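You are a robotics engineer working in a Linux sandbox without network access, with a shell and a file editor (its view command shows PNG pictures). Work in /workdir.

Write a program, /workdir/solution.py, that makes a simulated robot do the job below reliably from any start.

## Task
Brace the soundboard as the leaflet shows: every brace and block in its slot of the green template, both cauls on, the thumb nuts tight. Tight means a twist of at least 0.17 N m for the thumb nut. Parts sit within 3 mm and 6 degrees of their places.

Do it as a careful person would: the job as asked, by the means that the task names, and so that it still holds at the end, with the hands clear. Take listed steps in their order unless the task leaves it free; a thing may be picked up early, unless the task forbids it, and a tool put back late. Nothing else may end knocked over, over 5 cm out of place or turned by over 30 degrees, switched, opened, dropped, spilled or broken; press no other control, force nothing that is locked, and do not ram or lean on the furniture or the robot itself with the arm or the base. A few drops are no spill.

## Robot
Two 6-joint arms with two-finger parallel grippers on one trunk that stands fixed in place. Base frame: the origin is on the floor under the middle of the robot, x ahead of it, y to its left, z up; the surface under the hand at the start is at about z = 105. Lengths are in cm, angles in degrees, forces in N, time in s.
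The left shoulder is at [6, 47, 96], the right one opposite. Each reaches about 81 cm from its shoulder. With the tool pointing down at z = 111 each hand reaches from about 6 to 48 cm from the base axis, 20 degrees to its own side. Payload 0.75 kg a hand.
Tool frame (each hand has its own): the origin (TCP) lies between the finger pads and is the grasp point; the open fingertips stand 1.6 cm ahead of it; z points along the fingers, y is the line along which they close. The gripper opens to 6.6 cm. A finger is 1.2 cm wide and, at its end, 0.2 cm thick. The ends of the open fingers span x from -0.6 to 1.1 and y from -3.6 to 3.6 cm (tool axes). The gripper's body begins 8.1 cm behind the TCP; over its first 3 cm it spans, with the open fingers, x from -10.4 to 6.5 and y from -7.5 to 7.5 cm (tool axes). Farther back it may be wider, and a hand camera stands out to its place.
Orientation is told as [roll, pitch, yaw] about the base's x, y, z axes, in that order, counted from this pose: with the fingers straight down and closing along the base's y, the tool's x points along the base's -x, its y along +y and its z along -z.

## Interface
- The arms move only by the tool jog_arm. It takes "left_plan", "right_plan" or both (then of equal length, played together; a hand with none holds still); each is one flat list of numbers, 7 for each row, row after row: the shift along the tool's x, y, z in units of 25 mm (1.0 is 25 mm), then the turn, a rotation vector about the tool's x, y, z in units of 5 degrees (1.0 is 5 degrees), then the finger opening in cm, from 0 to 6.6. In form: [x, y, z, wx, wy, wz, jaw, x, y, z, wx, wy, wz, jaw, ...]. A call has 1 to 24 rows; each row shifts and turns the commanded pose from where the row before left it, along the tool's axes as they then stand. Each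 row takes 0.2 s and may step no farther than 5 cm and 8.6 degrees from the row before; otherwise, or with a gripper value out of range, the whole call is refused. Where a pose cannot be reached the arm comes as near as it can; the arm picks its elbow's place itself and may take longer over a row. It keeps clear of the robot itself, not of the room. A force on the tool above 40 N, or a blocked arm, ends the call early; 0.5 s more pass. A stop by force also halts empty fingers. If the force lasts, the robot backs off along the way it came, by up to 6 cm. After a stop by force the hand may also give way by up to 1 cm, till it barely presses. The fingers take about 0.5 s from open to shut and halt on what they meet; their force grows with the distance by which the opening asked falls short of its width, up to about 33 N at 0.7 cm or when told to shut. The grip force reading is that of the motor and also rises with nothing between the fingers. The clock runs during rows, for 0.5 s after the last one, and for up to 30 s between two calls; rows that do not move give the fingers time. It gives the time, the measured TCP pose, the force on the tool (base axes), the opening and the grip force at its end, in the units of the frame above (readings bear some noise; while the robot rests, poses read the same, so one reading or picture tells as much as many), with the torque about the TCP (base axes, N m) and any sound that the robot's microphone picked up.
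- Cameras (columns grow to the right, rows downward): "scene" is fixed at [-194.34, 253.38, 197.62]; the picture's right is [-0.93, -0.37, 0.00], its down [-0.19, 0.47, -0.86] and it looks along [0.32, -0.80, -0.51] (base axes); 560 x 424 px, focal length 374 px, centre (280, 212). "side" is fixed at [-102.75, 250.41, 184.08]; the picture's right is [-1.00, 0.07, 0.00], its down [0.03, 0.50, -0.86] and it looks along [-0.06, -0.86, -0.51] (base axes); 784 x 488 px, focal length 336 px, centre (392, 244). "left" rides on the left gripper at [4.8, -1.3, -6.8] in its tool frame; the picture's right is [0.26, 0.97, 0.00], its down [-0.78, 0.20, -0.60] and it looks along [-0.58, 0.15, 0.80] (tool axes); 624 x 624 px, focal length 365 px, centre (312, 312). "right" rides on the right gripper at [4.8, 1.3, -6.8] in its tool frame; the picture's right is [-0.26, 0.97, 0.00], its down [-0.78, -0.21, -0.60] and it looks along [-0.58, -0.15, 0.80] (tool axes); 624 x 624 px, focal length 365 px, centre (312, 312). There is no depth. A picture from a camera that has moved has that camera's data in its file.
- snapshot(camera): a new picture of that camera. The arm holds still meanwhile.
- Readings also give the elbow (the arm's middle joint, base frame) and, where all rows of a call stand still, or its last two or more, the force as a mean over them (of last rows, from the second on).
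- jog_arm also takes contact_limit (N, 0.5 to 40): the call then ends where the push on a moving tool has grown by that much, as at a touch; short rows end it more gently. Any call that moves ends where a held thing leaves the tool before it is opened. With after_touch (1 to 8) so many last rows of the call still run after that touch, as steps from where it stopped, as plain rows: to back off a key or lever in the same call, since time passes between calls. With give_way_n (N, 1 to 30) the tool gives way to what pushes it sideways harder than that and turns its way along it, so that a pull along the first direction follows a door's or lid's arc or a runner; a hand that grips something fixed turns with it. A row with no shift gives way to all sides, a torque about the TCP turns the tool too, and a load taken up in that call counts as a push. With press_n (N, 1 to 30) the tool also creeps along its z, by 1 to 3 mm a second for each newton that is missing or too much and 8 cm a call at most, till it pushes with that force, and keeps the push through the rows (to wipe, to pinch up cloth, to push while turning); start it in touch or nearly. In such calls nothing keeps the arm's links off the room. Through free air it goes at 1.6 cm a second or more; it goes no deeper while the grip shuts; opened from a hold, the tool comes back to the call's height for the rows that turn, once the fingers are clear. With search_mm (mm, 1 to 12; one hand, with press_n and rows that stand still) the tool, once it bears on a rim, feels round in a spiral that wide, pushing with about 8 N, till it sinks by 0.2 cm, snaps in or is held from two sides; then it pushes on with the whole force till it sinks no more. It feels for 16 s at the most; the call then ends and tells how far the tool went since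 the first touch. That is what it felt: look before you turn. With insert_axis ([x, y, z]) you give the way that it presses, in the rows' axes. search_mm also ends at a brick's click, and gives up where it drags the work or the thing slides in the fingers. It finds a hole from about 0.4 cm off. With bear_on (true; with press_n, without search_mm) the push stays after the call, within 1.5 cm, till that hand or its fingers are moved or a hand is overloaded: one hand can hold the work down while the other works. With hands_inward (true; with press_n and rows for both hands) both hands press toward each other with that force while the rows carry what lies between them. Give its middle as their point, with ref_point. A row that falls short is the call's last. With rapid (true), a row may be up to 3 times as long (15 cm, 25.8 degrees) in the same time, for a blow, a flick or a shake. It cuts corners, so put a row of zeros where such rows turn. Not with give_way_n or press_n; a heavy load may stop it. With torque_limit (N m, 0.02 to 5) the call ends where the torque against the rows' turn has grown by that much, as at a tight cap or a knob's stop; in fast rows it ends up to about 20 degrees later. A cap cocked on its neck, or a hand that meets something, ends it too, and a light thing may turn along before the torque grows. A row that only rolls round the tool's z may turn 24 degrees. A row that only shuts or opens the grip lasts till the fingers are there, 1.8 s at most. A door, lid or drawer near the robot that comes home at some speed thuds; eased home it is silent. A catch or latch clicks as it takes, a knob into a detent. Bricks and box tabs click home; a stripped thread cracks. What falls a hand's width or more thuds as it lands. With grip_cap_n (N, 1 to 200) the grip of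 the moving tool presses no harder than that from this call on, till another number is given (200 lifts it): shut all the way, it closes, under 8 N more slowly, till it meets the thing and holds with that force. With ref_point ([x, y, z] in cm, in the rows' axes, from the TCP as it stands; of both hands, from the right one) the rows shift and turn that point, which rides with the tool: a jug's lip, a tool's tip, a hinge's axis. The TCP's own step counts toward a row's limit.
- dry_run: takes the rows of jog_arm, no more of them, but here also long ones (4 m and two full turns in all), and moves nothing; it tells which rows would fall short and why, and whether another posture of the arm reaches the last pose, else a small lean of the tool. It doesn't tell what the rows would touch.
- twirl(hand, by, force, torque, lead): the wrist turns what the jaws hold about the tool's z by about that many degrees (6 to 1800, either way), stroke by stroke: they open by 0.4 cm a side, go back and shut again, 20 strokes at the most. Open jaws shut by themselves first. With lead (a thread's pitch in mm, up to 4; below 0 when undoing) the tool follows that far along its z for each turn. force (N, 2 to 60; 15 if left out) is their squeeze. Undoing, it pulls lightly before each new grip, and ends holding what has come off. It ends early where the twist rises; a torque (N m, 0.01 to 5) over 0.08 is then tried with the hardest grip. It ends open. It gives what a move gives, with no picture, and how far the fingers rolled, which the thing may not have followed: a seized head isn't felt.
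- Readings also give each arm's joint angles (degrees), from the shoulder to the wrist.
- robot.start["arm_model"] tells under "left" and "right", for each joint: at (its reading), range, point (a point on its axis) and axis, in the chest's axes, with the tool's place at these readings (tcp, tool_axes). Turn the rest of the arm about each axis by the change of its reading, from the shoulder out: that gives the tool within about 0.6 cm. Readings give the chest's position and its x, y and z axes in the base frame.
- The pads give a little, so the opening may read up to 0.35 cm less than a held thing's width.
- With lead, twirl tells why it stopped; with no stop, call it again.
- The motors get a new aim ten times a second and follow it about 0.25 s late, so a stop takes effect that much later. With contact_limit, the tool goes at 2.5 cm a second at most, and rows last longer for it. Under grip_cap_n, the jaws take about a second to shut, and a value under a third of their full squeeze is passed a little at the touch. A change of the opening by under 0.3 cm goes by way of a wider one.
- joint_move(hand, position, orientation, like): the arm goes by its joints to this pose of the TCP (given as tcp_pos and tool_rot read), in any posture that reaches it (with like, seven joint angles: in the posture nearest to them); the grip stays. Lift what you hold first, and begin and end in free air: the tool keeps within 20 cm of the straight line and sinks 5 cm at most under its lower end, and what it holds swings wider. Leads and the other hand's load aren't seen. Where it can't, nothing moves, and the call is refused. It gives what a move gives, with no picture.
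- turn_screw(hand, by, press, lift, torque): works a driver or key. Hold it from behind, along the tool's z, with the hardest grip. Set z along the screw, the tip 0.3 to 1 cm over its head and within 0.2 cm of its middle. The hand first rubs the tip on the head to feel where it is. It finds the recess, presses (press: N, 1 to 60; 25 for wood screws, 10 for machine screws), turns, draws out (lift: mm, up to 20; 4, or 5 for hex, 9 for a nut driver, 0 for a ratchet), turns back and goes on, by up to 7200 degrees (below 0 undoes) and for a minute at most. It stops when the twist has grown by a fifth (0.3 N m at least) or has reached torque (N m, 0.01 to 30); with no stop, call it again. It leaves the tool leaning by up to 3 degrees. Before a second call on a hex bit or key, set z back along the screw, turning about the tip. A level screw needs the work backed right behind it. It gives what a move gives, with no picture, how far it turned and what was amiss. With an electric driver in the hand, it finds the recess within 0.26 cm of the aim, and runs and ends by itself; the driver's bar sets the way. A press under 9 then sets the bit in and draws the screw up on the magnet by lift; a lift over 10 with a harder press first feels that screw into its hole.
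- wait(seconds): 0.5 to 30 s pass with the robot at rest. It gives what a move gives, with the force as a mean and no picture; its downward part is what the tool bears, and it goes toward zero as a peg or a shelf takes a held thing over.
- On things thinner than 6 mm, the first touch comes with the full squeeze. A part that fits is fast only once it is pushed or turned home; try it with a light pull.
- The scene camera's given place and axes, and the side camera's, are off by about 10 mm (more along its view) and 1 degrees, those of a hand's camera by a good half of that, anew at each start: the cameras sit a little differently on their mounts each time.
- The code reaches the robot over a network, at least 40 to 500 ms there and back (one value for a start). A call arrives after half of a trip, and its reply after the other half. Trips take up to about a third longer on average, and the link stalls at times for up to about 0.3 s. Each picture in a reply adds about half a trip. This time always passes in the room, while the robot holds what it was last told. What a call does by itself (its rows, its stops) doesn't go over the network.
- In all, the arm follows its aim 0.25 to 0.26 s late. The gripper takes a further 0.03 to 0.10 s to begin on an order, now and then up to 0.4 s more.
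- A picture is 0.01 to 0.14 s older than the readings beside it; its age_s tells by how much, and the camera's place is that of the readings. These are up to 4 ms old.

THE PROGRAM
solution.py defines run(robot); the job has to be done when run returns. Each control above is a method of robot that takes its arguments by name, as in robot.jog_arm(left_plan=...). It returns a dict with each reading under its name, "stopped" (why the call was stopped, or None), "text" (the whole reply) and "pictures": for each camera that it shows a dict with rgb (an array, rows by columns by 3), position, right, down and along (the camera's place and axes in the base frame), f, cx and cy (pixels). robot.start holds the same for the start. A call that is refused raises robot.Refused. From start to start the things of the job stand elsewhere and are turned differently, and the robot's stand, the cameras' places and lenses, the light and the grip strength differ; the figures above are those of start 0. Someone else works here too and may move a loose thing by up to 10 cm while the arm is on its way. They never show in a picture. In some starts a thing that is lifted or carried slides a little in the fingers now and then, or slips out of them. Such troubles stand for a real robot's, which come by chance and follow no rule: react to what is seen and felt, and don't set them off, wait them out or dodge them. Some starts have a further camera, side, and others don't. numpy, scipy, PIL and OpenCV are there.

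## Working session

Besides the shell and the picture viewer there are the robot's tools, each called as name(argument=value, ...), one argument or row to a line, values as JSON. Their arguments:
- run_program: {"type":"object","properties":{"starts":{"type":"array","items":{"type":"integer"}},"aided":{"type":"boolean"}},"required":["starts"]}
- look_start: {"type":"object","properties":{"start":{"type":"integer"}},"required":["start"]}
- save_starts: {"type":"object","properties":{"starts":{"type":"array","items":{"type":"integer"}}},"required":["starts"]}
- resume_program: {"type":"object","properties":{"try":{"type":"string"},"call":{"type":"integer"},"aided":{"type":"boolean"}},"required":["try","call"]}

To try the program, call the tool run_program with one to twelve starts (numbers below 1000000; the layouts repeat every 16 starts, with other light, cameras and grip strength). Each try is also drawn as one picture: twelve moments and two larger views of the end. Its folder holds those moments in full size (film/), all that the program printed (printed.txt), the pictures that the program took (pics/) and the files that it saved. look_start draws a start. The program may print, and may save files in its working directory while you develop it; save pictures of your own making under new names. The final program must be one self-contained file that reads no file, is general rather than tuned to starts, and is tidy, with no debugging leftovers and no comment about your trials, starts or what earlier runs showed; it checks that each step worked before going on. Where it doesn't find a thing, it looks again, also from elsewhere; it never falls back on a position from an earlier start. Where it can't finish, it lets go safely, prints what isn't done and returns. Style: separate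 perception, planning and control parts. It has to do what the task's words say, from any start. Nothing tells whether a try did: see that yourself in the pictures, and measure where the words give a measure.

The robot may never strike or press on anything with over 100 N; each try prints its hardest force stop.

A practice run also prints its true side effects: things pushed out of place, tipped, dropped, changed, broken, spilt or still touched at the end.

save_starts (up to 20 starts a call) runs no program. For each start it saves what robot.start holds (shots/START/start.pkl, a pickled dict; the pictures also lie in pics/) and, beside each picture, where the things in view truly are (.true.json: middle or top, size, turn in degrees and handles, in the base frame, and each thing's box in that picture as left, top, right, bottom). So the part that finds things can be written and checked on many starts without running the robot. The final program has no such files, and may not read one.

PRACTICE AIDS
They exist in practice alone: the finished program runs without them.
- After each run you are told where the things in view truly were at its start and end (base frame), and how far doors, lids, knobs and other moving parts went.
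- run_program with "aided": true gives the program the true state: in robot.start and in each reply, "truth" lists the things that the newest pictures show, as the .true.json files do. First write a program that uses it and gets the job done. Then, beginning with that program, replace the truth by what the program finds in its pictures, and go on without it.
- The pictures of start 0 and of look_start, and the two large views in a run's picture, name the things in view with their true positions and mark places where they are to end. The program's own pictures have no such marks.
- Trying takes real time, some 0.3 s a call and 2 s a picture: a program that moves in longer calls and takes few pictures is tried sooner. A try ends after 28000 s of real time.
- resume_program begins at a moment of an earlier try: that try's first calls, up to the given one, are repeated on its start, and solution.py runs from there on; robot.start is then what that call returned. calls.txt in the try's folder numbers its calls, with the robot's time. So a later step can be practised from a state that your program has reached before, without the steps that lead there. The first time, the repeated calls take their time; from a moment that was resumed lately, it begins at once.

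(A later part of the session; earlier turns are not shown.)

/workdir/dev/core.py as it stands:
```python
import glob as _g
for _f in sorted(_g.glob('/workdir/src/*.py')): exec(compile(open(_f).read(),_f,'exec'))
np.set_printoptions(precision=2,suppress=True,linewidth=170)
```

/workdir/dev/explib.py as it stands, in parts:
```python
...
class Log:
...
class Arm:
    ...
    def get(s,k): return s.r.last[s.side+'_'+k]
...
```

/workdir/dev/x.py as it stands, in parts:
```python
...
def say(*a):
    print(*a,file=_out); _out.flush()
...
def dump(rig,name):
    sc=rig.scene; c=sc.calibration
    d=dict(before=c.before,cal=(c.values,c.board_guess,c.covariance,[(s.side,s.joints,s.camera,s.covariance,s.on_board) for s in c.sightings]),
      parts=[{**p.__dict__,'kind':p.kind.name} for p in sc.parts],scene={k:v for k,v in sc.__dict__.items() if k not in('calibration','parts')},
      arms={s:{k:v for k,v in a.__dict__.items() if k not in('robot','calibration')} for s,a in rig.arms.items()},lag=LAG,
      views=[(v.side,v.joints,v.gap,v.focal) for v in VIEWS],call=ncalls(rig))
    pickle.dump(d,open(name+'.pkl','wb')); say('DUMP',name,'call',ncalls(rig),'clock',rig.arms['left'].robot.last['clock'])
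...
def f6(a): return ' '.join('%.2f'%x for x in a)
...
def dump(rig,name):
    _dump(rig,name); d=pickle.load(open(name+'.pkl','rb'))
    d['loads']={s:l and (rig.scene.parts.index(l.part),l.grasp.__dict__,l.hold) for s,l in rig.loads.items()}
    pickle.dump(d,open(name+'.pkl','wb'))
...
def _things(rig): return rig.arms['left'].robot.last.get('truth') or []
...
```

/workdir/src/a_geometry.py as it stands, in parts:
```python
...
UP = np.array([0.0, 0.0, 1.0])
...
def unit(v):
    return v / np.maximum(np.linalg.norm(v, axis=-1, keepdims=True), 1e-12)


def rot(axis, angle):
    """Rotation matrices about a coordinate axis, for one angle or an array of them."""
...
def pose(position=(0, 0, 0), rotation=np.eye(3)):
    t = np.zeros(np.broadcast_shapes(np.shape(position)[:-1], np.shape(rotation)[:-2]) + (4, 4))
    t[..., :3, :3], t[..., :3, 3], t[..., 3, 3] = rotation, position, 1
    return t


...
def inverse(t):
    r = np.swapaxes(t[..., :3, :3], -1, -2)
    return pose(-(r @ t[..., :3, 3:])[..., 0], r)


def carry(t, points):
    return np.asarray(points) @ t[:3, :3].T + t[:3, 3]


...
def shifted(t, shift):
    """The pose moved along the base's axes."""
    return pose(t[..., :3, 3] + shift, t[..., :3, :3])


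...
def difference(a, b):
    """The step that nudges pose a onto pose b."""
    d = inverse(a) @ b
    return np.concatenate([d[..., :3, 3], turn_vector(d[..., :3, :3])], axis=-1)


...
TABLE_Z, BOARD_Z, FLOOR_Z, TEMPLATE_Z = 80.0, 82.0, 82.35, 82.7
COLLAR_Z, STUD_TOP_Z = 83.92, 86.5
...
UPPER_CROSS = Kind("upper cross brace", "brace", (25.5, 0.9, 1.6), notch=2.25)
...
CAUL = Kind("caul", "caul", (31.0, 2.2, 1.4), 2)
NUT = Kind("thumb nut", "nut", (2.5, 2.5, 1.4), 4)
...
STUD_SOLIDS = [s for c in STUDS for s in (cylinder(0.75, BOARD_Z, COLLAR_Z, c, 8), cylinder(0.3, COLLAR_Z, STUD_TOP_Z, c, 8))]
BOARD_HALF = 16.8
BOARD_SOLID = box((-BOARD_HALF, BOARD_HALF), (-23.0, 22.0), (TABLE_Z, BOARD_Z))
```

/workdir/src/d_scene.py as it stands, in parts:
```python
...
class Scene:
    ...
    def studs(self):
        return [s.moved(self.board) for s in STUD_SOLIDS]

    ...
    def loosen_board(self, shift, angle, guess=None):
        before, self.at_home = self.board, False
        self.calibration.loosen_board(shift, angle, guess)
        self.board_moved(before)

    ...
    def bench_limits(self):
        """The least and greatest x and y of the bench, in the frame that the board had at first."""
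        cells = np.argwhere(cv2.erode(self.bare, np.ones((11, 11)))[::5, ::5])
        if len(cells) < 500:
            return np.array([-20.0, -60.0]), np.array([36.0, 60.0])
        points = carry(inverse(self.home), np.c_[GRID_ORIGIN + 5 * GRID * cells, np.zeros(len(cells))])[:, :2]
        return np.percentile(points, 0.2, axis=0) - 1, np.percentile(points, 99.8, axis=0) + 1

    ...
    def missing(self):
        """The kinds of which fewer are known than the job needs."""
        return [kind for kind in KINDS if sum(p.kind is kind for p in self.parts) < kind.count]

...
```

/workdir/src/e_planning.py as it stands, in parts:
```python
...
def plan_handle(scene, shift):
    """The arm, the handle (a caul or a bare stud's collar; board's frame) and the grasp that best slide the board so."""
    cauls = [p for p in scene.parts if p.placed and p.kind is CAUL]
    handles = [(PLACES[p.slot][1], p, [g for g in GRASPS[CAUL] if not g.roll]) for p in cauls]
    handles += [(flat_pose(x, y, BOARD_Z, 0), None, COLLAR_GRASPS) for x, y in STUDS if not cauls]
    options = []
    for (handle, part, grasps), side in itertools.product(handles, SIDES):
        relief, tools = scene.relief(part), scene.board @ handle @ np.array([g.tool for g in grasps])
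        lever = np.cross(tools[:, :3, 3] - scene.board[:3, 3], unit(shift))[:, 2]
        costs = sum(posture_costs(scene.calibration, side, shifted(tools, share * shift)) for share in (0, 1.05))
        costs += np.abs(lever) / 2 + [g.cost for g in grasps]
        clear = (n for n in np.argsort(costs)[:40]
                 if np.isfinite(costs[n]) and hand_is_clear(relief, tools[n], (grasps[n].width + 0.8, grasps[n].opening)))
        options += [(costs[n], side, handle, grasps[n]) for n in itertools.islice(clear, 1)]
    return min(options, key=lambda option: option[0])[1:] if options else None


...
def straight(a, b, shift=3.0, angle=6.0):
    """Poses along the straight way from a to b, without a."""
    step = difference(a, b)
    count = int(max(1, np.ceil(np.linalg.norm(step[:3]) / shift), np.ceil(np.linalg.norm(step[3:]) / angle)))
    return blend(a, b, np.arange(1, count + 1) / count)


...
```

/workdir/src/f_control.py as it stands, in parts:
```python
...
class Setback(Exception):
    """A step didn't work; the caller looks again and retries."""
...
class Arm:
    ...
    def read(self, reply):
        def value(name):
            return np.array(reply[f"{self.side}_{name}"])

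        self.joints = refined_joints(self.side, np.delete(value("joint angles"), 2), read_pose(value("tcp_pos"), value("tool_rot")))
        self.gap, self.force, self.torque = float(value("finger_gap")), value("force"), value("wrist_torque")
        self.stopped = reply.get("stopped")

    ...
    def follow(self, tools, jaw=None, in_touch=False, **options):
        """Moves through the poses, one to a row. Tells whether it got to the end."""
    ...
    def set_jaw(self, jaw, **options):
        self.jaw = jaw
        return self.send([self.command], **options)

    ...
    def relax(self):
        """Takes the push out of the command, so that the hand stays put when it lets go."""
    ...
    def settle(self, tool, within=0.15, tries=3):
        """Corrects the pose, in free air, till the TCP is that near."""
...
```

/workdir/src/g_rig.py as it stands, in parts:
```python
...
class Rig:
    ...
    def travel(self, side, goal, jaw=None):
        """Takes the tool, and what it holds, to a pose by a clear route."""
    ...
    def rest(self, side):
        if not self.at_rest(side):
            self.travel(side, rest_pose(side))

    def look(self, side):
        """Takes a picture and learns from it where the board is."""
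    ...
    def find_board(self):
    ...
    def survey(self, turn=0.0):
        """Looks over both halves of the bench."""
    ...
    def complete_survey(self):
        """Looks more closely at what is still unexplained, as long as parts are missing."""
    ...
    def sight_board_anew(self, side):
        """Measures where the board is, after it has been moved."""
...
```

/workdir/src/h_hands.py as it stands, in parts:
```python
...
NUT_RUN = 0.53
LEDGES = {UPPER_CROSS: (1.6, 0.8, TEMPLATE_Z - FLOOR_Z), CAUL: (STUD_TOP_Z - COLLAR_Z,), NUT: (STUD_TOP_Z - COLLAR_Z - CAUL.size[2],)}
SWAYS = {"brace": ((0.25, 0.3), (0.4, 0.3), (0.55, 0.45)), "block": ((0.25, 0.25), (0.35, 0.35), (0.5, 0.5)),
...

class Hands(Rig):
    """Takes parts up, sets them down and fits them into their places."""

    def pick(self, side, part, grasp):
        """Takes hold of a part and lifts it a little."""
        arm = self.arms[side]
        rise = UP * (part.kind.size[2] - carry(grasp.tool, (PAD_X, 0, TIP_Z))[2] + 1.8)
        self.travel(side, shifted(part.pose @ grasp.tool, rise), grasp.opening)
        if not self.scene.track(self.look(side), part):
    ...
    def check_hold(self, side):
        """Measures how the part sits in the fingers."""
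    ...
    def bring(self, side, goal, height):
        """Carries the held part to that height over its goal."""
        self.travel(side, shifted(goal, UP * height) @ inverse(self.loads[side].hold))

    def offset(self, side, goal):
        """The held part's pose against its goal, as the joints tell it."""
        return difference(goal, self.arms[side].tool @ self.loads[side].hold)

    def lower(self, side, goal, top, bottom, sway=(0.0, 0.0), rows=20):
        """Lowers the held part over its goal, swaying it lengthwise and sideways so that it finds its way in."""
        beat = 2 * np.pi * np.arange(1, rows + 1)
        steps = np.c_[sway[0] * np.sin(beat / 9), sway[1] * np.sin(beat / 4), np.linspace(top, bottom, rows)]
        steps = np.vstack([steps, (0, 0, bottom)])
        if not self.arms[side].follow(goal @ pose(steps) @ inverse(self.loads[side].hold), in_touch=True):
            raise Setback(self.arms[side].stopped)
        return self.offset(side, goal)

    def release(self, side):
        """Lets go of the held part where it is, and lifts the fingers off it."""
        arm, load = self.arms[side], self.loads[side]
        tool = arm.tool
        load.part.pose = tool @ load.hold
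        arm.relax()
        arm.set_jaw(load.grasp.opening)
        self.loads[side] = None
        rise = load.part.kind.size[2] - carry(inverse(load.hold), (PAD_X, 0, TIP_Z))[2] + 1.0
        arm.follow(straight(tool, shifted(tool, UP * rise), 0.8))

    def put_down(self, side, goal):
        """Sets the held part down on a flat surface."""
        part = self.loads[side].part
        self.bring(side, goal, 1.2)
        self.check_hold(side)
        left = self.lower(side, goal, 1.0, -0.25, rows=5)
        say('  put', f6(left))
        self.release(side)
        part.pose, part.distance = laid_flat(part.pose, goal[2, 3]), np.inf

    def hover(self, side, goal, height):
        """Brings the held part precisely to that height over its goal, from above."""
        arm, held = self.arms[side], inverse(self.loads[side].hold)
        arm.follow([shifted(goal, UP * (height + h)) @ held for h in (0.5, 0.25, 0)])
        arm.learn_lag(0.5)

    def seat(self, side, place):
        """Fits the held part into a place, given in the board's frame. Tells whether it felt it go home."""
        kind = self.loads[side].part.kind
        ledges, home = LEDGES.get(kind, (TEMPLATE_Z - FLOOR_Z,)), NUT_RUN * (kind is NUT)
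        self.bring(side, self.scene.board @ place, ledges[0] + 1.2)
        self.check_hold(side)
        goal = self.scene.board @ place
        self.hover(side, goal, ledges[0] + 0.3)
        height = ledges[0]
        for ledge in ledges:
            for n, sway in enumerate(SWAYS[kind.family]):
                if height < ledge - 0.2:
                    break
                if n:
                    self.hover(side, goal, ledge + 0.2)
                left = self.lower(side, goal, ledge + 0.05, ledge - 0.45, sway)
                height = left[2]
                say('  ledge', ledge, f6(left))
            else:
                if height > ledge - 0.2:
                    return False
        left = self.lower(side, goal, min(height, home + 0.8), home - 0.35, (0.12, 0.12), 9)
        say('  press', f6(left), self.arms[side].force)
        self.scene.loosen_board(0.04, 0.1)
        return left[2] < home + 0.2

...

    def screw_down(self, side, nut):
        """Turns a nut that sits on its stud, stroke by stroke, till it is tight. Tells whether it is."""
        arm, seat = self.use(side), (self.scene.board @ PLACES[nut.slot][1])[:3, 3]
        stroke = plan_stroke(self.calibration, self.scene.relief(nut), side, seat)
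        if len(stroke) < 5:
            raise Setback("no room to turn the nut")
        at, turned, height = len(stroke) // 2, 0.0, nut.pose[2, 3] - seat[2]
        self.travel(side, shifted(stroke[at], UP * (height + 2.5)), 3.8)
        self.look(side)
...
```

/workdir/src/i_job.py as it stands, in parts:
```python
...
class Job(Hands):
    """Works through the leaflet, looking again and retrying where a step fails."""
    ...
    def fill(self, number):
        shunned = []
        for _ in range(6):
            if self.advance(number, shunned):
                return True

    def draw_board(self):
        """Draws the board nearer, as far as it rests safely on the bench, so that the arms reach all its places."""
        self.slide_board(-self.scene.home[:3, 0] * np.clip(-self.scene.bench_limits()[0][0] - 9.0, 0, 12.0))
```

```bash
cd /workdir
python - <<'E'
import re
p='/workdir/src/h_hands.py'; s=open(p).read()
a=s.index('    def lower(self'); b=s.index('    def release(self')
s=s[:a]+'''    def lower(self, side, goal, top, bottom, sway=(0.0, 0.0, 0.0), rows=20, press=0.0):
        """Lowers the held part over its goal, swaying it along, across and round so that it finds its way in.

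        It ends with a straight push, aimed deeper by press. Gives the height at which the part has come to rest.
        """
        beat = 2 * np.pi * np.arange(1, rows + 1)
        along, across, yaw = (size * np.sin(beat / period) for size, period in zip(sway, (9, 4, 6.5)))
        steps = list(pose(np.c_[along, across, np.linspace(top, bottom, rows)], rot(2, yaw)))
        steps += [pose(UP * (bottom - share * press)) for share in (0.5, 1, 1)]
        if not self.arms[side].follow(goal @ np.array(steps) @ inverse(self.loads[side].hold), in_touch=True):
            raise Setback(self.arms[side].stopped)
        say('   lower %.2f'%top, f6(self.offset(side, goal)), self.arms[side].force, live(self, self.loads[side].part))
        return self.offset(side, goal)[2]

'''+s[b:]
s=s.replace('''        left = self.lower(side, goal, 1.0, -0.25, rows=5)
        say('  put', f6(left))
''','''        self.lower(side, goal, 1.0, -0.1, rows=4, press=0.2)
''')
a=s.index('    def seat(self'); b=s.index('    def screw_down(self')
s=s[:a]+'''    def feel_height(self, side, goal, ledge):
        """Touches the held part down beside its slot, to learn exactly how far it stands out of the fingers."""
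        load = self.loads[side]
        aside = goal @ pose((0.6 * bool(load.part.kind.notch), 0.6, 0))
        self.arms[side].follow([shifted(aside, UP * (ledge + 0.9)) @ inverse(load.hold)])
        error = self.lower(side, aside, ledge + 0.5, ledge - 0.2, rows=3, press=0.4) - ledge
        if abs(error) < 0.4:
            load.hold = shifted(load.hold, -error * load.hold[:3, 2])

    def seat(self, side, place):
        """Fits the held part into a place, given in the board's frame. Tells whether it felt it go home."""
        kind = self.loads[side].part.kind
        ledges, home = LEDGES.get(kind, (SLOT_DEPTH,)), NUT_RUN * (kind is NUT)
        self.bring(side, self.scene.board @ place, ledges[0] + 1.2)
        self.check_hold(side)
        goal = self.scene.board @ place
        if ledges[-1] == SLOT_DEPTH:
            self.feel_height(side, goal, ledges[0])
        height, tries = ledges[0], dict.fromkeys(ledges, 0)
        while height > home + (0.13 if ledges[-1] == SLOT_DEPTH else 0.3):
            ledge = min(ledges, key=lambda z: abs(z - height))
            sways = LAP_SWAYS if kind is UPPER_CROSS and ledge == SLOT_DEPTH else SWAYS[kind.family]
            if tries[ledge] == len(sways):
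                return False
            if height > ledge - 0.3:
                self.hover(side, goal, ledge + 0.2)
                height = self.lower(side, goal, ledge + 0.05, ledge - 0.4, sways[tries[ledge]], press=0.55)
            else:
                height = self.lower(side, goal, height - 0.3, home - 0.2, (0.12, 0.12, 0), 12, 0.4)
            tries[ledge] += 1
            self.scene.loosen_board(0.04, 0.1)
        return True

    def drag(self, arm, shift, width):
        """Moves the hand by so much against a load, adding to its aim what it still lacks. Gives how far it got."""
        start = aim = arm.tool
        way = unit(shift)
        for _ in range(10 + int(np.linalg.norm(shift))):
            lack = (shift - arm.tool[:3, 3] + start[:3, 3]) * (1, 1, 0)
            say('   drag', f6(lack), arm.gap, arm.force, board_truth(self))
            if lack @ way < 0.3 or abs(arm.gap - width) > 0.4:
                break
            before, aim = aim, shifted(aim, lack - way * max(0.0, lack @ way - 1.5))
            if not arm.follow(straight(before, aim, 0.5), in_touch=True):
                break
        return (arm.tool[:3, 3] - start[:3, 3]) * (1, 1, 0)

    def slide_board(self, shift):
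        """Slides the board over the bench by a caul or a stud."""
        plan = plan_handle(self.scene, shift)
        if plan is None:
            raise Setback("no handle of the board is in reach")
        side, handle, grasp = plan
        arm = self.use(side)
        self.travel(side, shifted(self.scene.board @ handle @ grasp.tool, 5 * UP), grasp.opening)
        self.look(side)
        tool = self.scene.board @ handle @ grasp.tool
        arm.follow(straight(arm.tool, tool, 1.0))
        arm.settle(tool, 0.2, 2)
        arm.set_jaw(0.0)
        moved = self.drag(arm, shift, grasp.width)
        arm.relax()
        arm.set_jaw(grasp.opening)
        self.scene.loosen_board(0.6, 3.0, shifted(self.scene.board, moved))
        arm.follow(straight(arm.tool, shifted(arm.tool, 5 * UP), 1.0))
        self.sight_board_anew(side)

'''+s[b:]
a=s.index('LEDGES ='); b=s.index('class Hands')
s=s[:a]+'''SLOT_DEPTH = TEMPLATE_Z - FLOOR_Z
LEDGES = {UPPER_CROSS: (1.6, 0.8, SLOT_DEPTH), CAUL: (STUD_TOP_Z - COLLAR_Z,), NUT: (STUD_TOP_Z - COLLAR_Z - CAUL.size[2],)}
SWAYS = {"brace": ((0.25, 0.3, 0), (0.35, 0.3, 0.8), (0.25, 0.2, 0.5), (0.5, 0.45, 1.2)),
         "block": ((0.25, 0.25, 0), (0.35, 0.35, 1.5), (0.2, 0.2, 1), (0.5, 0.5, 2.5)),
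         "caul": ((0.25, 0.25, 0), (0.35, 0.3, 0.6), (0.2, 0.2, 0.4), (0.55, 0.4, 1), (0.3, 0.3, 0)),
         "nut": ((0.15, 0.15, 0), (0.22, 0.22, 0), (0.3, 0.3, 0)) * 2}
LAP_SWAYS = ((0.08, 0.08, 0.6), (0.15, 0.15, 1.2), (0.1, 0.2, 2.0), (0.2, 0.1, 1.0))


'''+s[b:]
open(p,'w').write(s)

p='/workdir/src/e_planning.py'; s=open(p).read()
s=s.replace('''        costs += np.abs(lever) / 2 + [g.cost for g in grasps]
''','''        costs += np.abs(lever) / 2 + [g.cost for g in grasps]
        if part is None:
            costs[np.abs(tools[:, :3, 1] @ unit(shift)) < 0.8] = np.inf
''')
open(p,'w').write(s)

p='/workdir/src/a_geometry.py'; s=open(p).read()
s=s.replace('''BOARD_HALF = 16.8
''','''BOARD_HALF, FOOT_X, FOOT_Y = 16.8, 13.6, 19.5
''')
open(p,'w').write(s)

p='/workdir/src/i_job.py'; s=open(p).read()
s=s.replace("np.clip(-self.scene.bench_limits()[0][0] - 9.0, 0, 12.0)","np.clip(-self.scene.bench_limits()[0][0] - FOOT_X - 1.7, 0, 5.4)")
open(p,'w').write(s)
E
cat >> dev/x.py <<'E'
def board_truth(rig):
    b=[x for x in _things(rig) if 'board' in x['name']]
    return b and (b[0]['centre'],b[0]['yaw'],b[0]['foot_top_z'][0])
def live(rig,part):
    T=rig.arms['left'].robot.truth; l=[x for x in rig.loads.values() if x and x.part is part]
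    c=carry([rig.arms[s].tool@x.hold for s,x in rig.loads.items() if x and x.part is part][0],(0,0,part.kind.size[2]/2)) if l else part.centre
    t=[x for x in _things(rig) if part.kind.name in x['name']]
    t=min(t,key=lambda x:np.linalg.norm(np.array(x['centre'])-c),default=None)
    return t and np.linalg.norm(np.array(t['centre'])-c)<4 and 'T %.1f/%d'%(t['foot_top_z'][0],t['tilt'])
E
cat > solution.py <<'E'
import sys; sys.path.insert(0,'/workdir/dev')
exec(open('/workdir/dev/core.py').read()); exec(open('/workdir/dev/x.py').read())
def run(robot):
    r=Log(robot); rig=Job(r); sc=rig.scene
    try:
        rig.find_board(); rig.survey(); rig.complete_survey(); say('missing',[k.name for k in sc.missing()],len(sc.parts),sc.bench_limits()); dump(rig,'survey')
        rig.draw_board(); say('board',f6(difference(sc.home,sc.board))); dump(rig,'drawn')
        for n in range(15):
            say('PLACE',n); rig.fill(n); dump(rig,'p%d'%n)
    except Setback as e:
        say('SETBACK',e); dump(rig,'fail')
E
```

```text
(no output)
```

run_program(
  starts=[0,2,7,9],
  aided=true,
)

```text
start 0: the program ran to its end; ended at 212 s after 118 calls; force stops 0; side effects: br x over is still touched; picture: runs/023_start0/film.png
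truly, at the start (base frame, cm): lower cross brace middle [47.8, 35.2, 80.8], turned -3.0 degrees; upper cross brace middle [48.3, 38.6, 80.8], turned -1.0 degrees; long tone bar middle [45.5, 61.2, 80.6], turned -46.0 degrees; short tone bar middle [50.5, 47.2, 80.6], turned -120.0 degrees; shoulder bar middle [70.7, 51.8, 80.8], turned -65.0 degrees; finger brace middle [33.4, 32.3, 80.6], turned 0.0 degrees; short brace middle [37.1, 55.8, 80.6], turned -110.0 degrees; finger brace middle [41.9, 46.2, 80.6], turned -20.0 degrees; short brace middle [51.3, 31.6, 80.6], turned -9.0 degrees; neck block middle [56.5, -46.7, 83.0], turned -179.0 degrees; tail block middle [40.1, -46.1, 83.2], turned -122.0 degrees; walnut caul middle [51.1, -19.4, 80.7], turned 4.0 degrees; walnut caul middle [47.9, -28.0, 80.7], turned 1.0 degrees; thumb nut middle [49.3, -41.4, 80.7], turned -39.0 degrees; bracing board middle [50.0, 7.0, 83.3], turned -90.0 degrees
truly, at the end (base frame, cm): lower cross brace middle [42.3, 7.6, 83.1], turned -45.0 degrees; upper cross brace middle [46.0, 6.6, 83.5], turned -135.0 degrees; short tone bar middle [50.5, 47.2, 80.6], turned -120.0 degrees; shoulder bar middle [70.7, 51.8, 80.8], turned -65.0 degrees; short brace middle [62.1, -40.6, 80.6], turned -129.0 degrees; short brace middle [43.7, -35.3, 80.6], turned -48.0 degrees; neck block middle [56.5, -46.7, 83.0], turned -179.0 degrees; tail block middle [40.1, -46.1, 83.2], turned -122.0 degrees; walnut caul middle [51.1, -19.4, 80.7], turned 4.0 degrees; walnut caul middle [47.9, -28.0, 80.7], turned 1.0 degrees; thumb nut middle [49.3, -41.4, 80.7], turned -39.0 degrees; thumb nut middle [74.8, -27.2, 80.7], turned -55.0 degrees; thumb nut middle [68.3, -27.1, 80.7], turned -145.0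 degrees; thumb nut middle [78.9, -34.6, 80.7], turned 43.0 degrees; bracing board middle [44.4, 6.7, 83.3], turned -90.0 degrees; leaflet middle [77.9, 7.0, 93.3], turned -90.0 degrees

start 2: the program ran to its end; ended at 242 s after 130 calls; force stops 0; side effects: br x over is still touched; picture: runs/023_start2/film.png
truly, at the start (base frame, cm): lower cross brace middle [57.1, 47.1, 80.8], turned 159.0 degrees; upper cross brace middle [49.6, 31.8, 80.8], turned -1.0 degrees; long tone bar middle [32.3, 38.4, 80.6], turned 99.0 degrees; short tone bar middle [41.9, 36.5, 80.6], turned -164.0 degrees; shoulder bar middle [55.9, 23.2, 80.8], turned 6.0 degrees; finger brace middle [72.2, 30.0, 80.6], turned -135.0 degrees; short brace middle [72.3, 25.3, 80.6], turned -173.0 degrees; short brace middle [67.6, -46.7, 80.6], turned 23.0 degrees; finger brace middle [39.2, 43.9, 80.6], turned -157.0 degrees; short brace middle [35.4, 26.1, 80.6], turned -43.0 degrees; neck block middle [46.2, -58.3, 83.0], turned 116.0 degrees; tail block middle [51.6, -46.3, 83.2], turned 83.0 degrees; walnut caul middle [48.8, -31.1, 80.7], turned -2.0 degrees; walnut caul middle [47.9, -36.3, 80.7], turned 3.0 degrees; thumb nut middle [56.5, -41.3, 80.7], turned 70.0 degrees; thumb nut middle [65.2, -42.5, 80.7], turned 97.0 degrees
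truly, at the end (base frame, cm): lower cross brace middle [42.3, -2.0, 83.1], turned -46.0 degrees; upper cross brace middle [46.1, -2.7, 83.8], turned -136.0 degrees; long tone bar middle [32.3, 38.4, 80.6], turned 99.0 degrees; shoulder bar middle [55.9, 23.2, 80.8], turned 6.0 degrees; short brace middle [59.9, -49.7, 80.6], turned 3.0 degrees; neck block middle [46.2, -58.3, 83.0], turned 116.0 degrees; tail block middle [51.6, -46.3, 83.2], turned 83.0 degrees; walnut caul middle [48.8, -31.1, 80.7], turned -2.0 degrees; walnut caul middle [47.9, -36.3, 80.7], turned 3.0 degrees; thumb nut middle [56.5, -41.3, 80.7], turned 70.0 degrees; bracing board middle [44.5, -2.9, 83.3], turned -91.0 degrees; leaflet middle [77.9, -3.0, 93.3], turned -90.0 degrees

start 7: the program ran to its end; ended at 611 s after 325 calls; force stops 0; side effects: br short3 is still touched; picture: runs/023_start7/film.png
truly, at the start (base frame, cm): lower cross brace middle [55.6, 28.8, 80.8], turned 1.0 degrees; upper cross brace middle [72.3, 49.9, 80.8], turned -14.0 degrees; long tone bar middle [46.0, 46.0, 80.6], turned 54.0 degrees; short tone bar middle [44.4, 34.0, 80.6], turned -6.0 degrees; shoulder bar middle [48.5, 37.5, 80.8], turned 0.0 degrees; finger brace middle [75.5, 41.5, 80.6], turned 174.0 degrees; short brace middle [65.4, 33.1, 80.6], turned 22.0 degrees; finger brace middle [57.2, 57.1, 80.6], turned -2.0 degrees; short brace middle [42.2, 56.2, 80.6], turned 23.0 degrees; neck block middle [73.6, -27.2, 83.0], turned -148.0 degrees; tail block middle [35.6, -32.2, 83.2], turned 166.0 degrees; walnut caul middle [52.2, -24.3, 80.7], turned -1.0 degrees; walnut caul middle [54.4, -35.4, 80.7], turned 3.0 degrees; thumb nut middle [46.2, -43.0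, 80.7], turned -21.0 degrees; thumb nut middle [58.3, -46.0, 80.7], turned 100.0 degrees; thumb nut middle [54.1, -55.3, 80.7], turned -4.0 degrees
truly, at the end (base frame, cm): lower cross brace middle [46.8, 2.2, 83.1], turned -45.0 degrees; upper cross brace middle [50.7, 1.5, 83.1], turned -135.0 degrees; long tone bar middle [47.7, 10.6, 82.9], turned -21.0 degrees; short tone bar middle [51.3, 14.1, 82.9], turned -21.0 degrees; shoulder bar middle [49.2, -12.3, 83.1], turned -180.0 degrees; finger brace middle [42.8, -0.1, 82.9], turned 45.0 degrees; short brace middle [58.2, 4.1, 82.9], turned -45.0 degrees; finger brace middle [55.5, -0.2, 82.9], turned -45.0 degrees; short brace middle [39.8, 4.1, 82.9], turned -135.0 degrees; short brace middle [54.5, -8.7, 83.3], turned -90.0 degrees; neck block middle [73.6, -27.2, 83.0], turned -148.0 degrees; tail block middle [35.6, -32.2, 83.2], turned 166.0 degrees; walnut caul middle [52.2, -24.3, 80.7], turned -1.0 degrees; walnut caul middle [54.4, -35.4, 80.7], turned 3.0 degrees; thumb nut middle [58.3, -46.0, 80.7], turned 100.0 degrees; thumb nut middle [54.1, -55.3, 80.7], turned -4.0 degrees

start 9: the program ran to its end; ended at 659 s after 408 calls; force stops 0; side effects: none; picture: runs/023_start9/film.png
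truly, at the start (base frame, cm): lower cross brace middle [48.7, 34.0, 80.8], turned 0.0 degrees; upper cross brace middle [56.0, 58.1, 80.8], turned -28.0 degrees; long tone bar middle [40.1, 46.1, 80.6], turned -1.0 degrees; short tone bar middle [41.0, 57.0, 80.6], turned -90.0 degrees; shoulder bar middle [46.9, 41.9, 80.8], turned -8.0 degrees; finger brace middle [64.1, 38.4, 80.6], turned 163.0 degrees; short brace middle [64.5, 47.8, 80.6], turned -78.0 degrees; short brace middle [39.8, -41.8, 80.6], turned -13.0 degrees; finger brace middle [34.1, 51.0, 80.6], turned -162.0 degrees; short brace middle [70.3, 45.1, 80.6], turned 58.0 degrees; neck block middle [40.0, -35.5, 83.0], turned -94.0 degrees; tail block middle [56.7, -34.2, 83.2], turned 152.0 degrees; walnut caul middle [48.2, -20.3, 80.7], turned -3.0 degrees; walnut caul middle [44.6, -26.5, 80.7], turned 5.0 degrees; thumb nut middle [71.5, -43.5, 80.7], turned 65.0 degrees; thumb nut middle [48.2, -34.0, 80.7], turned -108.0 degrees
truly, at the end (base frame, cm): lower cross brace middle [41.9, 7.3, 83.1], turned -45.0 degrees; upper cross brace middle [45.8, 6.5, 83.1], turned -135.0 degrees; long tone bar middle [42.8, 15.8, 82.9], turned -21.0 degrees; short tone bar middle [46.4, 19.2, 82.9], turned 159.0 degrees; shoulder bar middle [44.2, -7.2, 83.1], turned 0.0 degrees; finger brace middle [37.8, 4.8, 82.9], turned 45.0 degrees; short brace middle [53.4, 9.2, 82.9], turned -45.0 degrees; short brace middle [35.0, 9.2, 82.9], turned 45.0 degrees; finger brace middle [50.6, 4.9, 82.9], turned 135.0 degrees; short brace middle [39.3, -4.3, 83.2], turned -90.0 degrees; short brace middle [49.3, -4.0, 82.9], turned 90.0 degrees; neck block middle [44.3, -11.3, 85.3], turned -90.0 degrees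; tail block middle [44.1, 24.8, 85.5], turned -90.0 degrees; walnut caul middle [44.3, 5.1, 84.6], turned 0.0 degrees; walnut caul middle [44.6, -26.5, 80.7], turned 5.0 degrees; thumb nut middle [71.5, -43.5, 80.7], turned 65.0 degrees
```

```bash
cd /workdir/runs; tail -n +3 023_start0/notes.txt | cut -c1-130; echo; grep -A30 'PLACE 1' 023_start2/notes.txt | cut -c1-130
```

```text
closer ['thumb nut'] 59.11 -48.97 80.00 5.103848285237258
closer ['thumb nut'] 74.65 -27.85 80.00 5.0
missing [] 19 (array([-20.48, -63.25]), array([36.66, 60.81]))
DUMP survey call 52 clock 83.7
   drag -5.18 0.01 0.00 1.48 [ 2.  -1.4  4.9] ([50.0, 7.0, 83.3], -90.0, 80.0)
   drag -4.90 -0.31 -0.00 1.49 [ 13.6 -13.7  -6.5] ([49.8, 7.2, 83.3], -91.0, 80.0)
   drag -4.43 -0.69 -0.00 1.49 [ 14.9 -11.6  -6.6] ([49.3, 7.4, 83.3], -91.0, 80.0)
   drag -4.08 -0.78 -0.00 1.49 [18.3 -7.  -6.9] ([49.0, 7.5, 83.3], -92.0, 80.0)
   drag -3.36 -0.59 -0.00 1.49 [ 17.2  -6.3 -10. ] ([48.3, 7.4, 83.3], -91.0, 80.0)
   drag -2.36 -0.10 -0.00 1.49 [17.1 -3.7 -8.7] ([47.2, 7.1, 83.3], -91.0, 80.0)
   drag -1.00 0.23 -0.00 1.49 [18.  -4.4 -7.6] ([45.9, 6.8, 83.3], -90.0, 80.0)
   drag 0.28 0.36 -0.00 1.49 [17.4 -2.7 -1.3] ([44.6, 6.7, 83.3], -90.0, 80.0)
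board -5.62 -0.26 0.00 0.00 0.00 0.03
DUMP drawn call 69 clock 109.9
PLACE 0
  votes -2.00
 carry lower cross brace 47.19 35.07 80.80 l(u0 l5) t 114.8
  track ('-0.23 -0.04 -0.07', '0.05 0.00 0.05', '0.99')
  pick miss -0.01 0.01 -0.13 gap 0.78 after 0.06 0.06 -0.03
  hold [-0.00 -0.01 -0.14 -0.07 -0.12 0.06 | 0.99] [-0.09 -0.00 -0.18 -0.07 -0.43 0.00 | 0.97]
   lower 0.85 0.05 0.02 0.25 -0.01 -0.46 0.16 [-4.9  6.3 10.2] T 82.7/0
   lower 0.40 0.06 -0.13 -0.04 -0.05 -0.45 -0.01 [ 0.8 -0.9 12.2] T 82.3/0
  seat ('0.07 -0.10 -0.05 -1.47 0.12 0.00', '0.04 0.05 0.19 1.44 0.75 0.12', '0.92') TRUE foot 82.3 tilt 0
DUMP p0 call 89 clock 143.7
PLACE 1
  votes -1.00
 carry upper cross brace 47.71 38.31 80.80 l(u0 l0) t 150.9
  track ('-0.29 0.13 0.03', '0.04 0.00 0.05', '0.99')
  pick miss -0.03 0.01 -0.11 gap 0.76 after 0.03 0.07 -0.04
  hold [0.01 -0.01 -0.13 -0.04 -0.17 0.01 | 0.97] [-0.00 -0.01 -0.16 -0.04 -0.35 -0.03 | 0.95]
   lower 2.10 0.22 -0.07 1.43 -0.00 0.02 -0.12 [ 1.8 -3.1 11.6] T 83.8/0
   lower 1.65 0.04 -0.05 0.84 0.21 -0.10 0.16 [ 1.  -0.9  2.4] T 83.0/1
   lower 0.85 -0.18 0.15 0.62 0.62 -0.03 -0.33 [0.9 0.1 8.6] T 82.7/1
   lower 0.85 0.07 0.06 0.48 0.33 0.08 -0.33 [ 2.1 -1.5  7.9] T 82.6/1
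   lower 0.40 0.02 0.14 0.38 0.71 -0.10 -0.12 [ 3.7 -3.7 14.8] T 82.3/2
   lower 0.40 0.05 0.13 0.40 0.62 -0.10 -0.13 [-5.8  5.5 10.6] T 82.3/2
   lower 0.40 0.04 0.14 0.43 0.42 -0.01 -0.13 [ 0.1 -1.5 13.8] T 82.3/2
   lower 0.40 0.04 0.18 0.42 0.52 -0.10 0.07 [-4.1  2.9 12.1] T 82.3/2
SETBACK the upper cross brace didn't go into its place
DUMP fail call 118 clock 212.5

PLACE 1
  votes -1.00
 carry upper cross brace 49.12 32.14 80.80 l(u0 l5)>r(u0 l15) t 150.8
  track ('-0.08 0.01 0.01', '0.05 0.00 0.05', '0.95')
  pick miss -0.01 0.03 0.03 gap 0.8 after -0.01 0.03 0.02
  hold [-0.02 -0.02 -0.09 -0.05 -0.07 0.17 | 0.93] [0.01 -0.01 -0.13 0.01 -0.17 0.17 | 0.88]
   lower 1.00 0.11 0.01 -0.06 0.39 -0.06 -0.43 [ 0.6 -1.7  9.4] T 82.7/0
  track ('0.15 0.00 0.05', '0.03 0.01 0.06', '0.93')
  votes 1.00
 carry upper cross brace 32.54 3.87 83.50 r(u0 l15) t 177.3
  track ('0.30 0.01 -0.03', '0.06 0.00 0.05', '0.96')
  pick miss 0.03 0.01 -0.01 gap 0.78 after 0.02 0.02 0.09
  hold [-0.00 0.02 -0.11 0.15 0.17 -0.04 | 0.79] [0.06 0.01 -0.10 0.16 0.42 0.04 | 0.98]
   lower 2.10 -0.23 0.03 1.78 -0.32 0.81 -0.26 [ 1.3  0.6 10.1] T 84.1/1
   lower 1.65 0.16 -0.02 0.71 -0.20 -0.18 0.12 [-5.6 -5.4  4.2] T 83.1/1
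   lower 0.85 -0.08 -0.01 0.61 -0.12 0.51 0.19 [-8.1 -8.6  9.5] T 82.7/2
   lower 0.85 -0.12 -0.02 0.61 -0.03 0.52 0.06 [-0.6 -0.4 14.6] T 82.7/2
   lower 0.85 0.00 -0.03 0.41 0.07 0.30 -0.16 [-3.7 -2.8  6.5] T 82.7/1
   lower 0.40 -0.07 0.01 0.42 0.17 0.42 0.21 [-3.4 -3.9 13.9] T 82.7/1
   lower 0.40 -0.10 0.01 0.41 0.36 0.43 0.26 [-3.3 -4.6 13. ] T 82.7/1
   lower 0.40 -0.36 0.01 0.39 0.15 0.94 0.21 [2.9 1.7 8.8] T 82.7/1
   lower 0.40 -0.10 0.03 0.40 0.08 0.62 0.33 [-3.5 -3.7 12.7] T 82.7/1
SETBACK the upper cross brace didn't go into its place
DUMP fail call 130 clock 242.0
```

```bash
cd /workdir/runs; for s in 7 9; do echo == $s; grep -v -e drag -e track -e 'pick miss' -e DUMP -e hold 023_start$s/notes.txt | cut -c1-120 | sed 's/\[.*\]//' ; done
```

```text
== 7
closer  87.36 28.08 80.00 6.912026058562812
closer  78.55 -26.99 80.00 5.622406737112266
closer  36.40 -31.10 80.00 5.0
missing ))
board -5.95 -0.71 0.00 0.00 0.00 0.27
PLACE 0
  votes 2.00
 carry lower cross brace 55.85 28.23 80.80 l(u0 l15) t 127.8
   lower 0.85 0.07 0.05 0.25 -0.10 -0.22 -0.05  T 82.7/0
   lower 0.40 0.04 -0.04 0.33 -0.09 -0.46 0.24  T 82.7/0
   lower 0.40 0.04 0.03 -0.09 -0.08 -0.18 -0.06  T 82.3/0
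  seat ('0.06 -0.08 -0.12 -1.51 0.04 0.02', '0.08 0.05 0.17 1.40 0.56 0.11', '0.96') TRUE foot 82.3 tilt 0
PLACE 1
  votes -3.00
 carry upper cross brace 72.89 49.20 80.80 l(u-2 l25)>r(u0 l25) t 169.9
   lower 1.00 0.11 0.02 -0.14 -0.08 -0.33 -0.12  T 82.7/0
  votes 3.00
 carry upper cross brace 39.95 -4.76 83.50 r(u0 l25) t 202.2
   lower 2.10 -0.25 -0.01 1.51 -0.29 0.77 -0.26  T 83.8/1
   lower 1.65 -0.35 -0.11 1.32 -0.27 1.06 0.09  T 82.7/4
   lower 1.65 0.06 0.02 0.69 0.13 0.06 -0.03  T 82.3/3
   lower 0.85 0.03 0.03 -0.04 -0.16 -0.14 0.22  T 82.3/0
  seat ('0.03 -0.06 -0.13 -0.97 0.07 0.12', '0.07 0.04 0.16 1.36 0.56 0.08', '0.99') TRUE foot 82.3 tilt 0
PLACE 2
 carry long tone bar 46.45 45.52 80.65 l(u0 l5) t 252.2
   lower 0.85 -0.20 -0.10 0.26 -0.17 0.12 0.39  T 82.7/0
   lower 0.40 0.20 -0.01 -0.08 -0.06 -0.68 0.05  T 82.3/0
  seat ('0.06 -0.08 -0.13 -1.57 -0.57 -0.08', '0.03 0.04 0.11 1.29 0.79 0.14', '0.96') TRUE foot 82.3 tilt 0
PLACE 3
 carry short tone bar 44.70 33.53 80.65 l(u0 l10) t 283.6
   lower 0.85 -0.26 -0.03 0.27 0.01 0.55 0.12  T 82.7/0
   lower 0.40 -0.15 -0.04 -0.05 0.20 0.29 0.01  T 82.3/0
  seat ('-0.11 0.02 -0.14 1.21 0.47 -0.14', '0.04 0.04 0.12 1.34 0.89 0.16', '1.00') TRUE foot 82.3 tilt 0
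PLACE 4
 carry shoulder bar 48.89 36.96 80.80 l(u0 l10)>r(u0 l10) t 314.7
   lower 1.00 0.15 -0.13 -0.12 0.07 0.22 -0.07  T 82.7/0
 carry shoulder bar 38.65 -1.60 83.50 r(u0 l10) t 344.2
   lower 0.85 0.15 0.09 0.26 0.43 -0.34 0.14  T 82.7/0
   lower 0.40 0.14 -0.04 -0.04 0.34 -0.12 -0.12  T 82.3/0
  seat ('0.07 0.04 -0.17 1.17 -0.14 0.13', '0.05 0.04 0.11 1.19 0.52 0.09', '0.97') TRUE foot 82.3 tilt 0
PLACE 5
 carry finger brace 57.75 56.52 80.65 l(u0 l30) t 381.3
   lower 0.85 -0.15 0.06 0.24 0.24 0.52 -0.16  T 82.7/0
   lower 0.40 -0.19 -0.03 0.13 -0.03 0.84 -0.26  T 82.5/0
  seat ('-0.17 0.02 -0.22 1.32 0.52 -0.15', '0.11 0.04 0.14 1.49 0.88 0.28', '1.00') TRUE foot 82.3 tilt 0
PLACE 6
 carry finger brace 75.94 40.75 80.65 l(u0 l35)>r(u0 l15) t 416.9
   lower 1.00 0.05 -0.04 -0.21 -0.14 0.16 0.29  T 82.8/0
 carry finger brace 39.92 -3.08 83.35 r(u0 l15) t 447.0
   lower 0.85 0.13 0.10 0.23 0.18 -0.44 0.06  T 82.7/0
   lower 0.40 0.16 -0.11 -0.07 -0.01 -0.51 -0.15  T 82.3/0
  seat ('0.08 0.00 -0.11 0.68 0.08 -0.20', '0.09 0.04 0.15 1.59 1.14 0.27', '0.98') TRUE foot 82.3 tilt 0
PLACE 7
 carry short brace 65.74 32.38 80.65 l(u0 l30) t 484.1
   lower 0.85 0.14 0.37 0.22 0.21 -0.61 0.28  T 82.7/2
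   lower 0.40 0.30 0.05 0.23 0.02 -0.99 -0.07  T 82.6/1
   lower 0.40 0.34 0.11 0.06 0.12 -1.10 -0.10  T 82.4/1
  seat ('0.06 -0.02 -0.17 -1.25 -0.71 0.07', '0.12 0.05 0.15 1.53 1.00 0.42', '0.96') TRUE foot 82.3 tilt 0
PLACE 8
 carry short brace 42.76 55.69 80.65 l(u0 l0) t 524.1
   lower 0.85 -0.08 0.02 0.19 0.00 0.32 -0.24  T 82.7/0
   lower 0.40 -0.07 0.02 -0.06 0.37 0.05 0.17  T 82.3/1
  seat ('0.06 -0.06 -0.16 -1.77 -0.48 0.00', '0.11 0.05 0.16 1.62 1.21 0.50', '0.92') TRUE foot 82.3 tilt 0
PLACE 9
 carry short brace 65.45 -42.24 80.65 r(u0 l20) t 565.7
   lower 0.85 0.16 -0.24 0.39 -0.13 -0.52 0.02  T 82.7/0
   lower 0.40 0.29 -0.44 0.32 -0.98 -0.99 -0.13  T 82.7/1
   lower 0.40 0.24 -0.36 0.36 -0.69 -0.59 0.04  T 82.7/2
   lower 0.40 0.08 -0.17 0.30 -0.51 -0.50 -0.15  T 82.7/1
   lower 0.40 0.17 -0.40 0.29 -0.88 -0.80 -0.29  T 82.7/1
SETBACK the short brace didn't go into its place
== 9
closer  45.46 -26.38 80.00 15.0
closer  81.92 32.13 80.00 5.0
closer  59.50 -34.60 80.00 5.0
closer  31.20 7.90 80.00 5.0
missing ))
board -5.88 -0.59 0.00 0.00 0.00 0.22
PLACE 0
  votes 2.00
 carry lower cross brace 48.46 34.13 80.80 l(u0 l5) t 119.6
   lower 0.85 0.21 0.17 0.33 0.03 -0.49 -0.07  T 82.7/0
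   lower 0.40 0.30 -0.15 0.35 -0.07 -1.13 -0.11  T 82.7/0
   lower 0.40 0.40 -0.00 0.13 0.02 -0.92 -0.20  T 82.3/1
  seat ('-0.10 -0.08 0.70 -0.17 -0.34 -0.16', '0.03 0.04 0.18 1.47 0.73 0.08', '0.93') TRUE foot 82.3 tilt 1
PLACE 1
  votes -2.00
 carry upper cross brace 55.78 58.12 80.80 l(u0 l0) t 156.3
   lower 2.10 -0.15 -0.27 0.95 -0.05 0.22 0.16  T 83.3/0
   lower 1.65 -0.15 -0.40 0.70 -0.38 -0.09 -0.28  T 83.0/0
   lower 0.85 -0.15 -0.10 0.28 0.13 0.32 0.11  T 82.6/0
   lower 0.40 -0.04 0.02 0.09 0.22 -0.19 0.11  T 82.3/1
  seat ('0.10 -0.04 0.43 -0.51 0.38 0.29', '0.03 0.06 0.17 1.32 0.77 0.19', '0.98') TRUE foot 82.3 tilt 1
PLACE 2
 carry long tone bar 39.86 46.18 80.65 l(u0 l5) t 203.8
   lower 0.85 -0.07 0.30 0.34 -0.00 0.47 -0.15  T 82.7/0
   lower 0.40 -0.10 -0.08 -0.05 0.10 0.56 0.12  T 82.3/0
  seat ('-0.06 -0.02 -0.00 0.67 -0.45 0.22', '0.03 0.03 0.11 1.29 0.74 0.10', '0.96') TRUE foot 82.3 tilt 0
PLACE 3
 carry short tone bar 40.78 57.13 80.65 l(u0 l0) t 232.3
   lower 0.85 0.10 0.02 0.33 -0.14 -0.31 -0.01  T 82.7/0
   lower 0.40 0.11 -0.01 -0.10 -0.04 -0.32 0.09  T 82.3/0
  seat ('0.03 -0.07 0.06 -1.43 0.81 0.22', '0.05 0.03 0.12 1.36 0.83 0.14', '0.99') TRUE foot 82.3 tilt 0
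PLACE 4
 carry shoulder bar 46.70 42.01 80.80 l(u4 l30) t 262.4
   lower 0.85 -0.20 -0.01 0.27 -0.07 0.58 0.09  T 82.7/0
   lower 0.40 0.01 -0.02 -0.09 0.10 0.18 0.01  T 82.3/0
  seat ('0.08 -0.08 -0.10 -1.31 0.10 0.01', '0.07 0.04 0.09 1.13 0.38 0.10', '0.99') TRUE foot 82.3 tilt 0
PLACE 5
 carry finger brace 33.88 51.03 80.65 l(u0 l15) t 296.8
   lower 0.85 0.05 0.40 0.32 0.28 -0.29 -0.06  T 82.7/0
   lower 0.40 0.13 0.22 0.33 -0.01 -1.08 0.03  T 82.7/0
   lower 0.40 0.18 -0.01 -0.09 -0.00 -0.89 -0.26  T 82.3/0
  seat ('-0.00 -0.08 0.04 -0.79 0.84 0.10', '0.09 0.04 0.15 1.59 1.11 0.27', '0.93') TRUE foot 82.3 tilt 0
PLACE 6
 carry finger brace 63.92 38.53 80.65 l(u0 l10) t 332.8
   lower 0.85 0.00 -0.21 0.27 -0.67 -0.15 0.11  T 82.7/0
   lower 0.40 0.01 -0.12 -0.08 -0.29 -0.06 0.26  T 82.3/0
  seat ('-0.04 -0.02 -0.05 1.17 -0.58 -0.05', '0.09 0.04 0.16 1.60 1.13 0.29', '0.95') TRUE foot 82.3 tilt 0
PLACE 7
 carry short brace 64.30 47.88 80.65 l(u0 l15) t 366.4
   lower 0.85 -0.32 -0.06 0.36 -0.33 0.65 -0.15  T 82.7/0
   lower 0.40 -0.09 -0.07 0.03 -0.14 0.35 -0.10  T 82.4/0
  seat ('-0.01 0.02 -0.02 1.47 0.12 -0.15', '0.10 0.04 0.16 1.63 1.25 0.43', '0.94') TRUE foot 82.3 tilt 0
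PLACE 8
 carry short brace 39.66 -41.69 80.65 r(u0 l20) t 397.8
   lower 0.85 -0.30 0.18 0.34 -0.17 0.60 -0.01  T 82.7/1
   lower 0.40 -0.05 -0.04 -0.07 -0.15 0.42 -0.21  T 82.3/0
  seat ('-0.15 -0.05 -0.15 -1.81 1.13 -0.04', '0.09 0.04 0.15 1.59 1.27 0.39', '1.00') TRUE foot 82.3 tilt 0
PLACE 9
 carry short brace 58.64 -48.07 80.65 r(u0 l20) t 433.0
   lower 0.85 -0.04 0.21 0.27 0.13 0.38 0.31  T 82.7/0
   lower 0.40 0.08 0.03 0.03 0.12 0.38 0.09  T 82.4/0
  seat ('-0.04 0.01 -0.27 0.52 1.47 -0.24', '0.04 0.04 0.12 1.62 1.77 0.39', '0.98') TRUE foot 82.3 tilt 0
PLACE 10
 carry short brace 70.08 45.30 80.65 l(u0 l35)>l(u0 l15) t 477.3
   lower 1.00 0.15 0.06 -0.05 0.42 0.05 -0.13  T 80.0/4
 carry short brace 58.50 48.94 80.65 l(u0 l15) t 497.0
   lower 0.85 -0.00 0.25 0.13 0.26 -0.28 0.14  T 82.7/0
   lower 0.40 0.19 0.06 0.11 0.16 -0.78 -0.32  T 82.3/5
  seat ('-0.08 -0.04 0.65 0.95 -1.41 0.40', '0.10 0.04 0.16 1.68 1.30 0.42', '0.92') TRUE foot 82.3 tilt 6
PLACE 11
 carry neck block 39.91 -35.36 83.00 r(u0 l5) t 530.6
   lower 0.85 -0.10 -0.02 0.26 0.02 0.41 -0.57  T 82.7/1
   lower 0.40 -0.15 -0.19 0.36 -0.58 0.71 0.10  T 82.7/0
   lower 0.40 -0.11 -0.09 -0.04 -0.37 0.61 0.07  T 82.3/0
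  seat ('-0.13 -0.14 -0.15 0.18 0.45 -0.04', '0.04 0.03 0.03 0.24 0.29 0.27', '0.91') TRUE foot 82.3 tilt 0
PLACE 12
 carry tail block 56.54 -34.13 83.25 r(u0 l5)>l(u0 l10) t 567.5
   lower 1.00 0.26 -0.01 0.03 -0.18 -0.36 0.16  T 82.7/0
 carry tail block 33.63 -3.29 85.95 l(u0 l10) t 594.5
   lower 0.85 -0.15 0.11 0.32 0.56 0.49 0.34  T 82.7/1
   lower 0.40 -0.36 0.03 0.12 0.55 0.86 0.02  T 82.3/5
  seat ('-0.06 0.08 -0.11 0.32 0.20 0.19', '0.07 0.03 0.05 0.24 0.44 0.33', '0.76') TRUE foot 82.3 tilt 0
PLACE 13
 carry caul 48.07 -20.22 80.70 r(u3 l25) t 626.6
   lower 2.63 -0.19 -0.16 2.06 -0.26 0.10 0.23  T 85.6/2
   lower 1.76 -0.09 -0.34 1.05 -0.77 0.92 0.75  T 83.8/5
   lower 0.75 -0.23 -0.08 -0.03 -0.41 0.34 -0.13  T 83.9/0
  seat ('-0.25 -0.06 -0.12 1.16 0.35 0.19', '0.08 0.05 0.10 1.60 0.30 0.07', '0.84') TRUE foot 83.9 tilt 0
PLACE 14
SETBACK no caul is in reach
```

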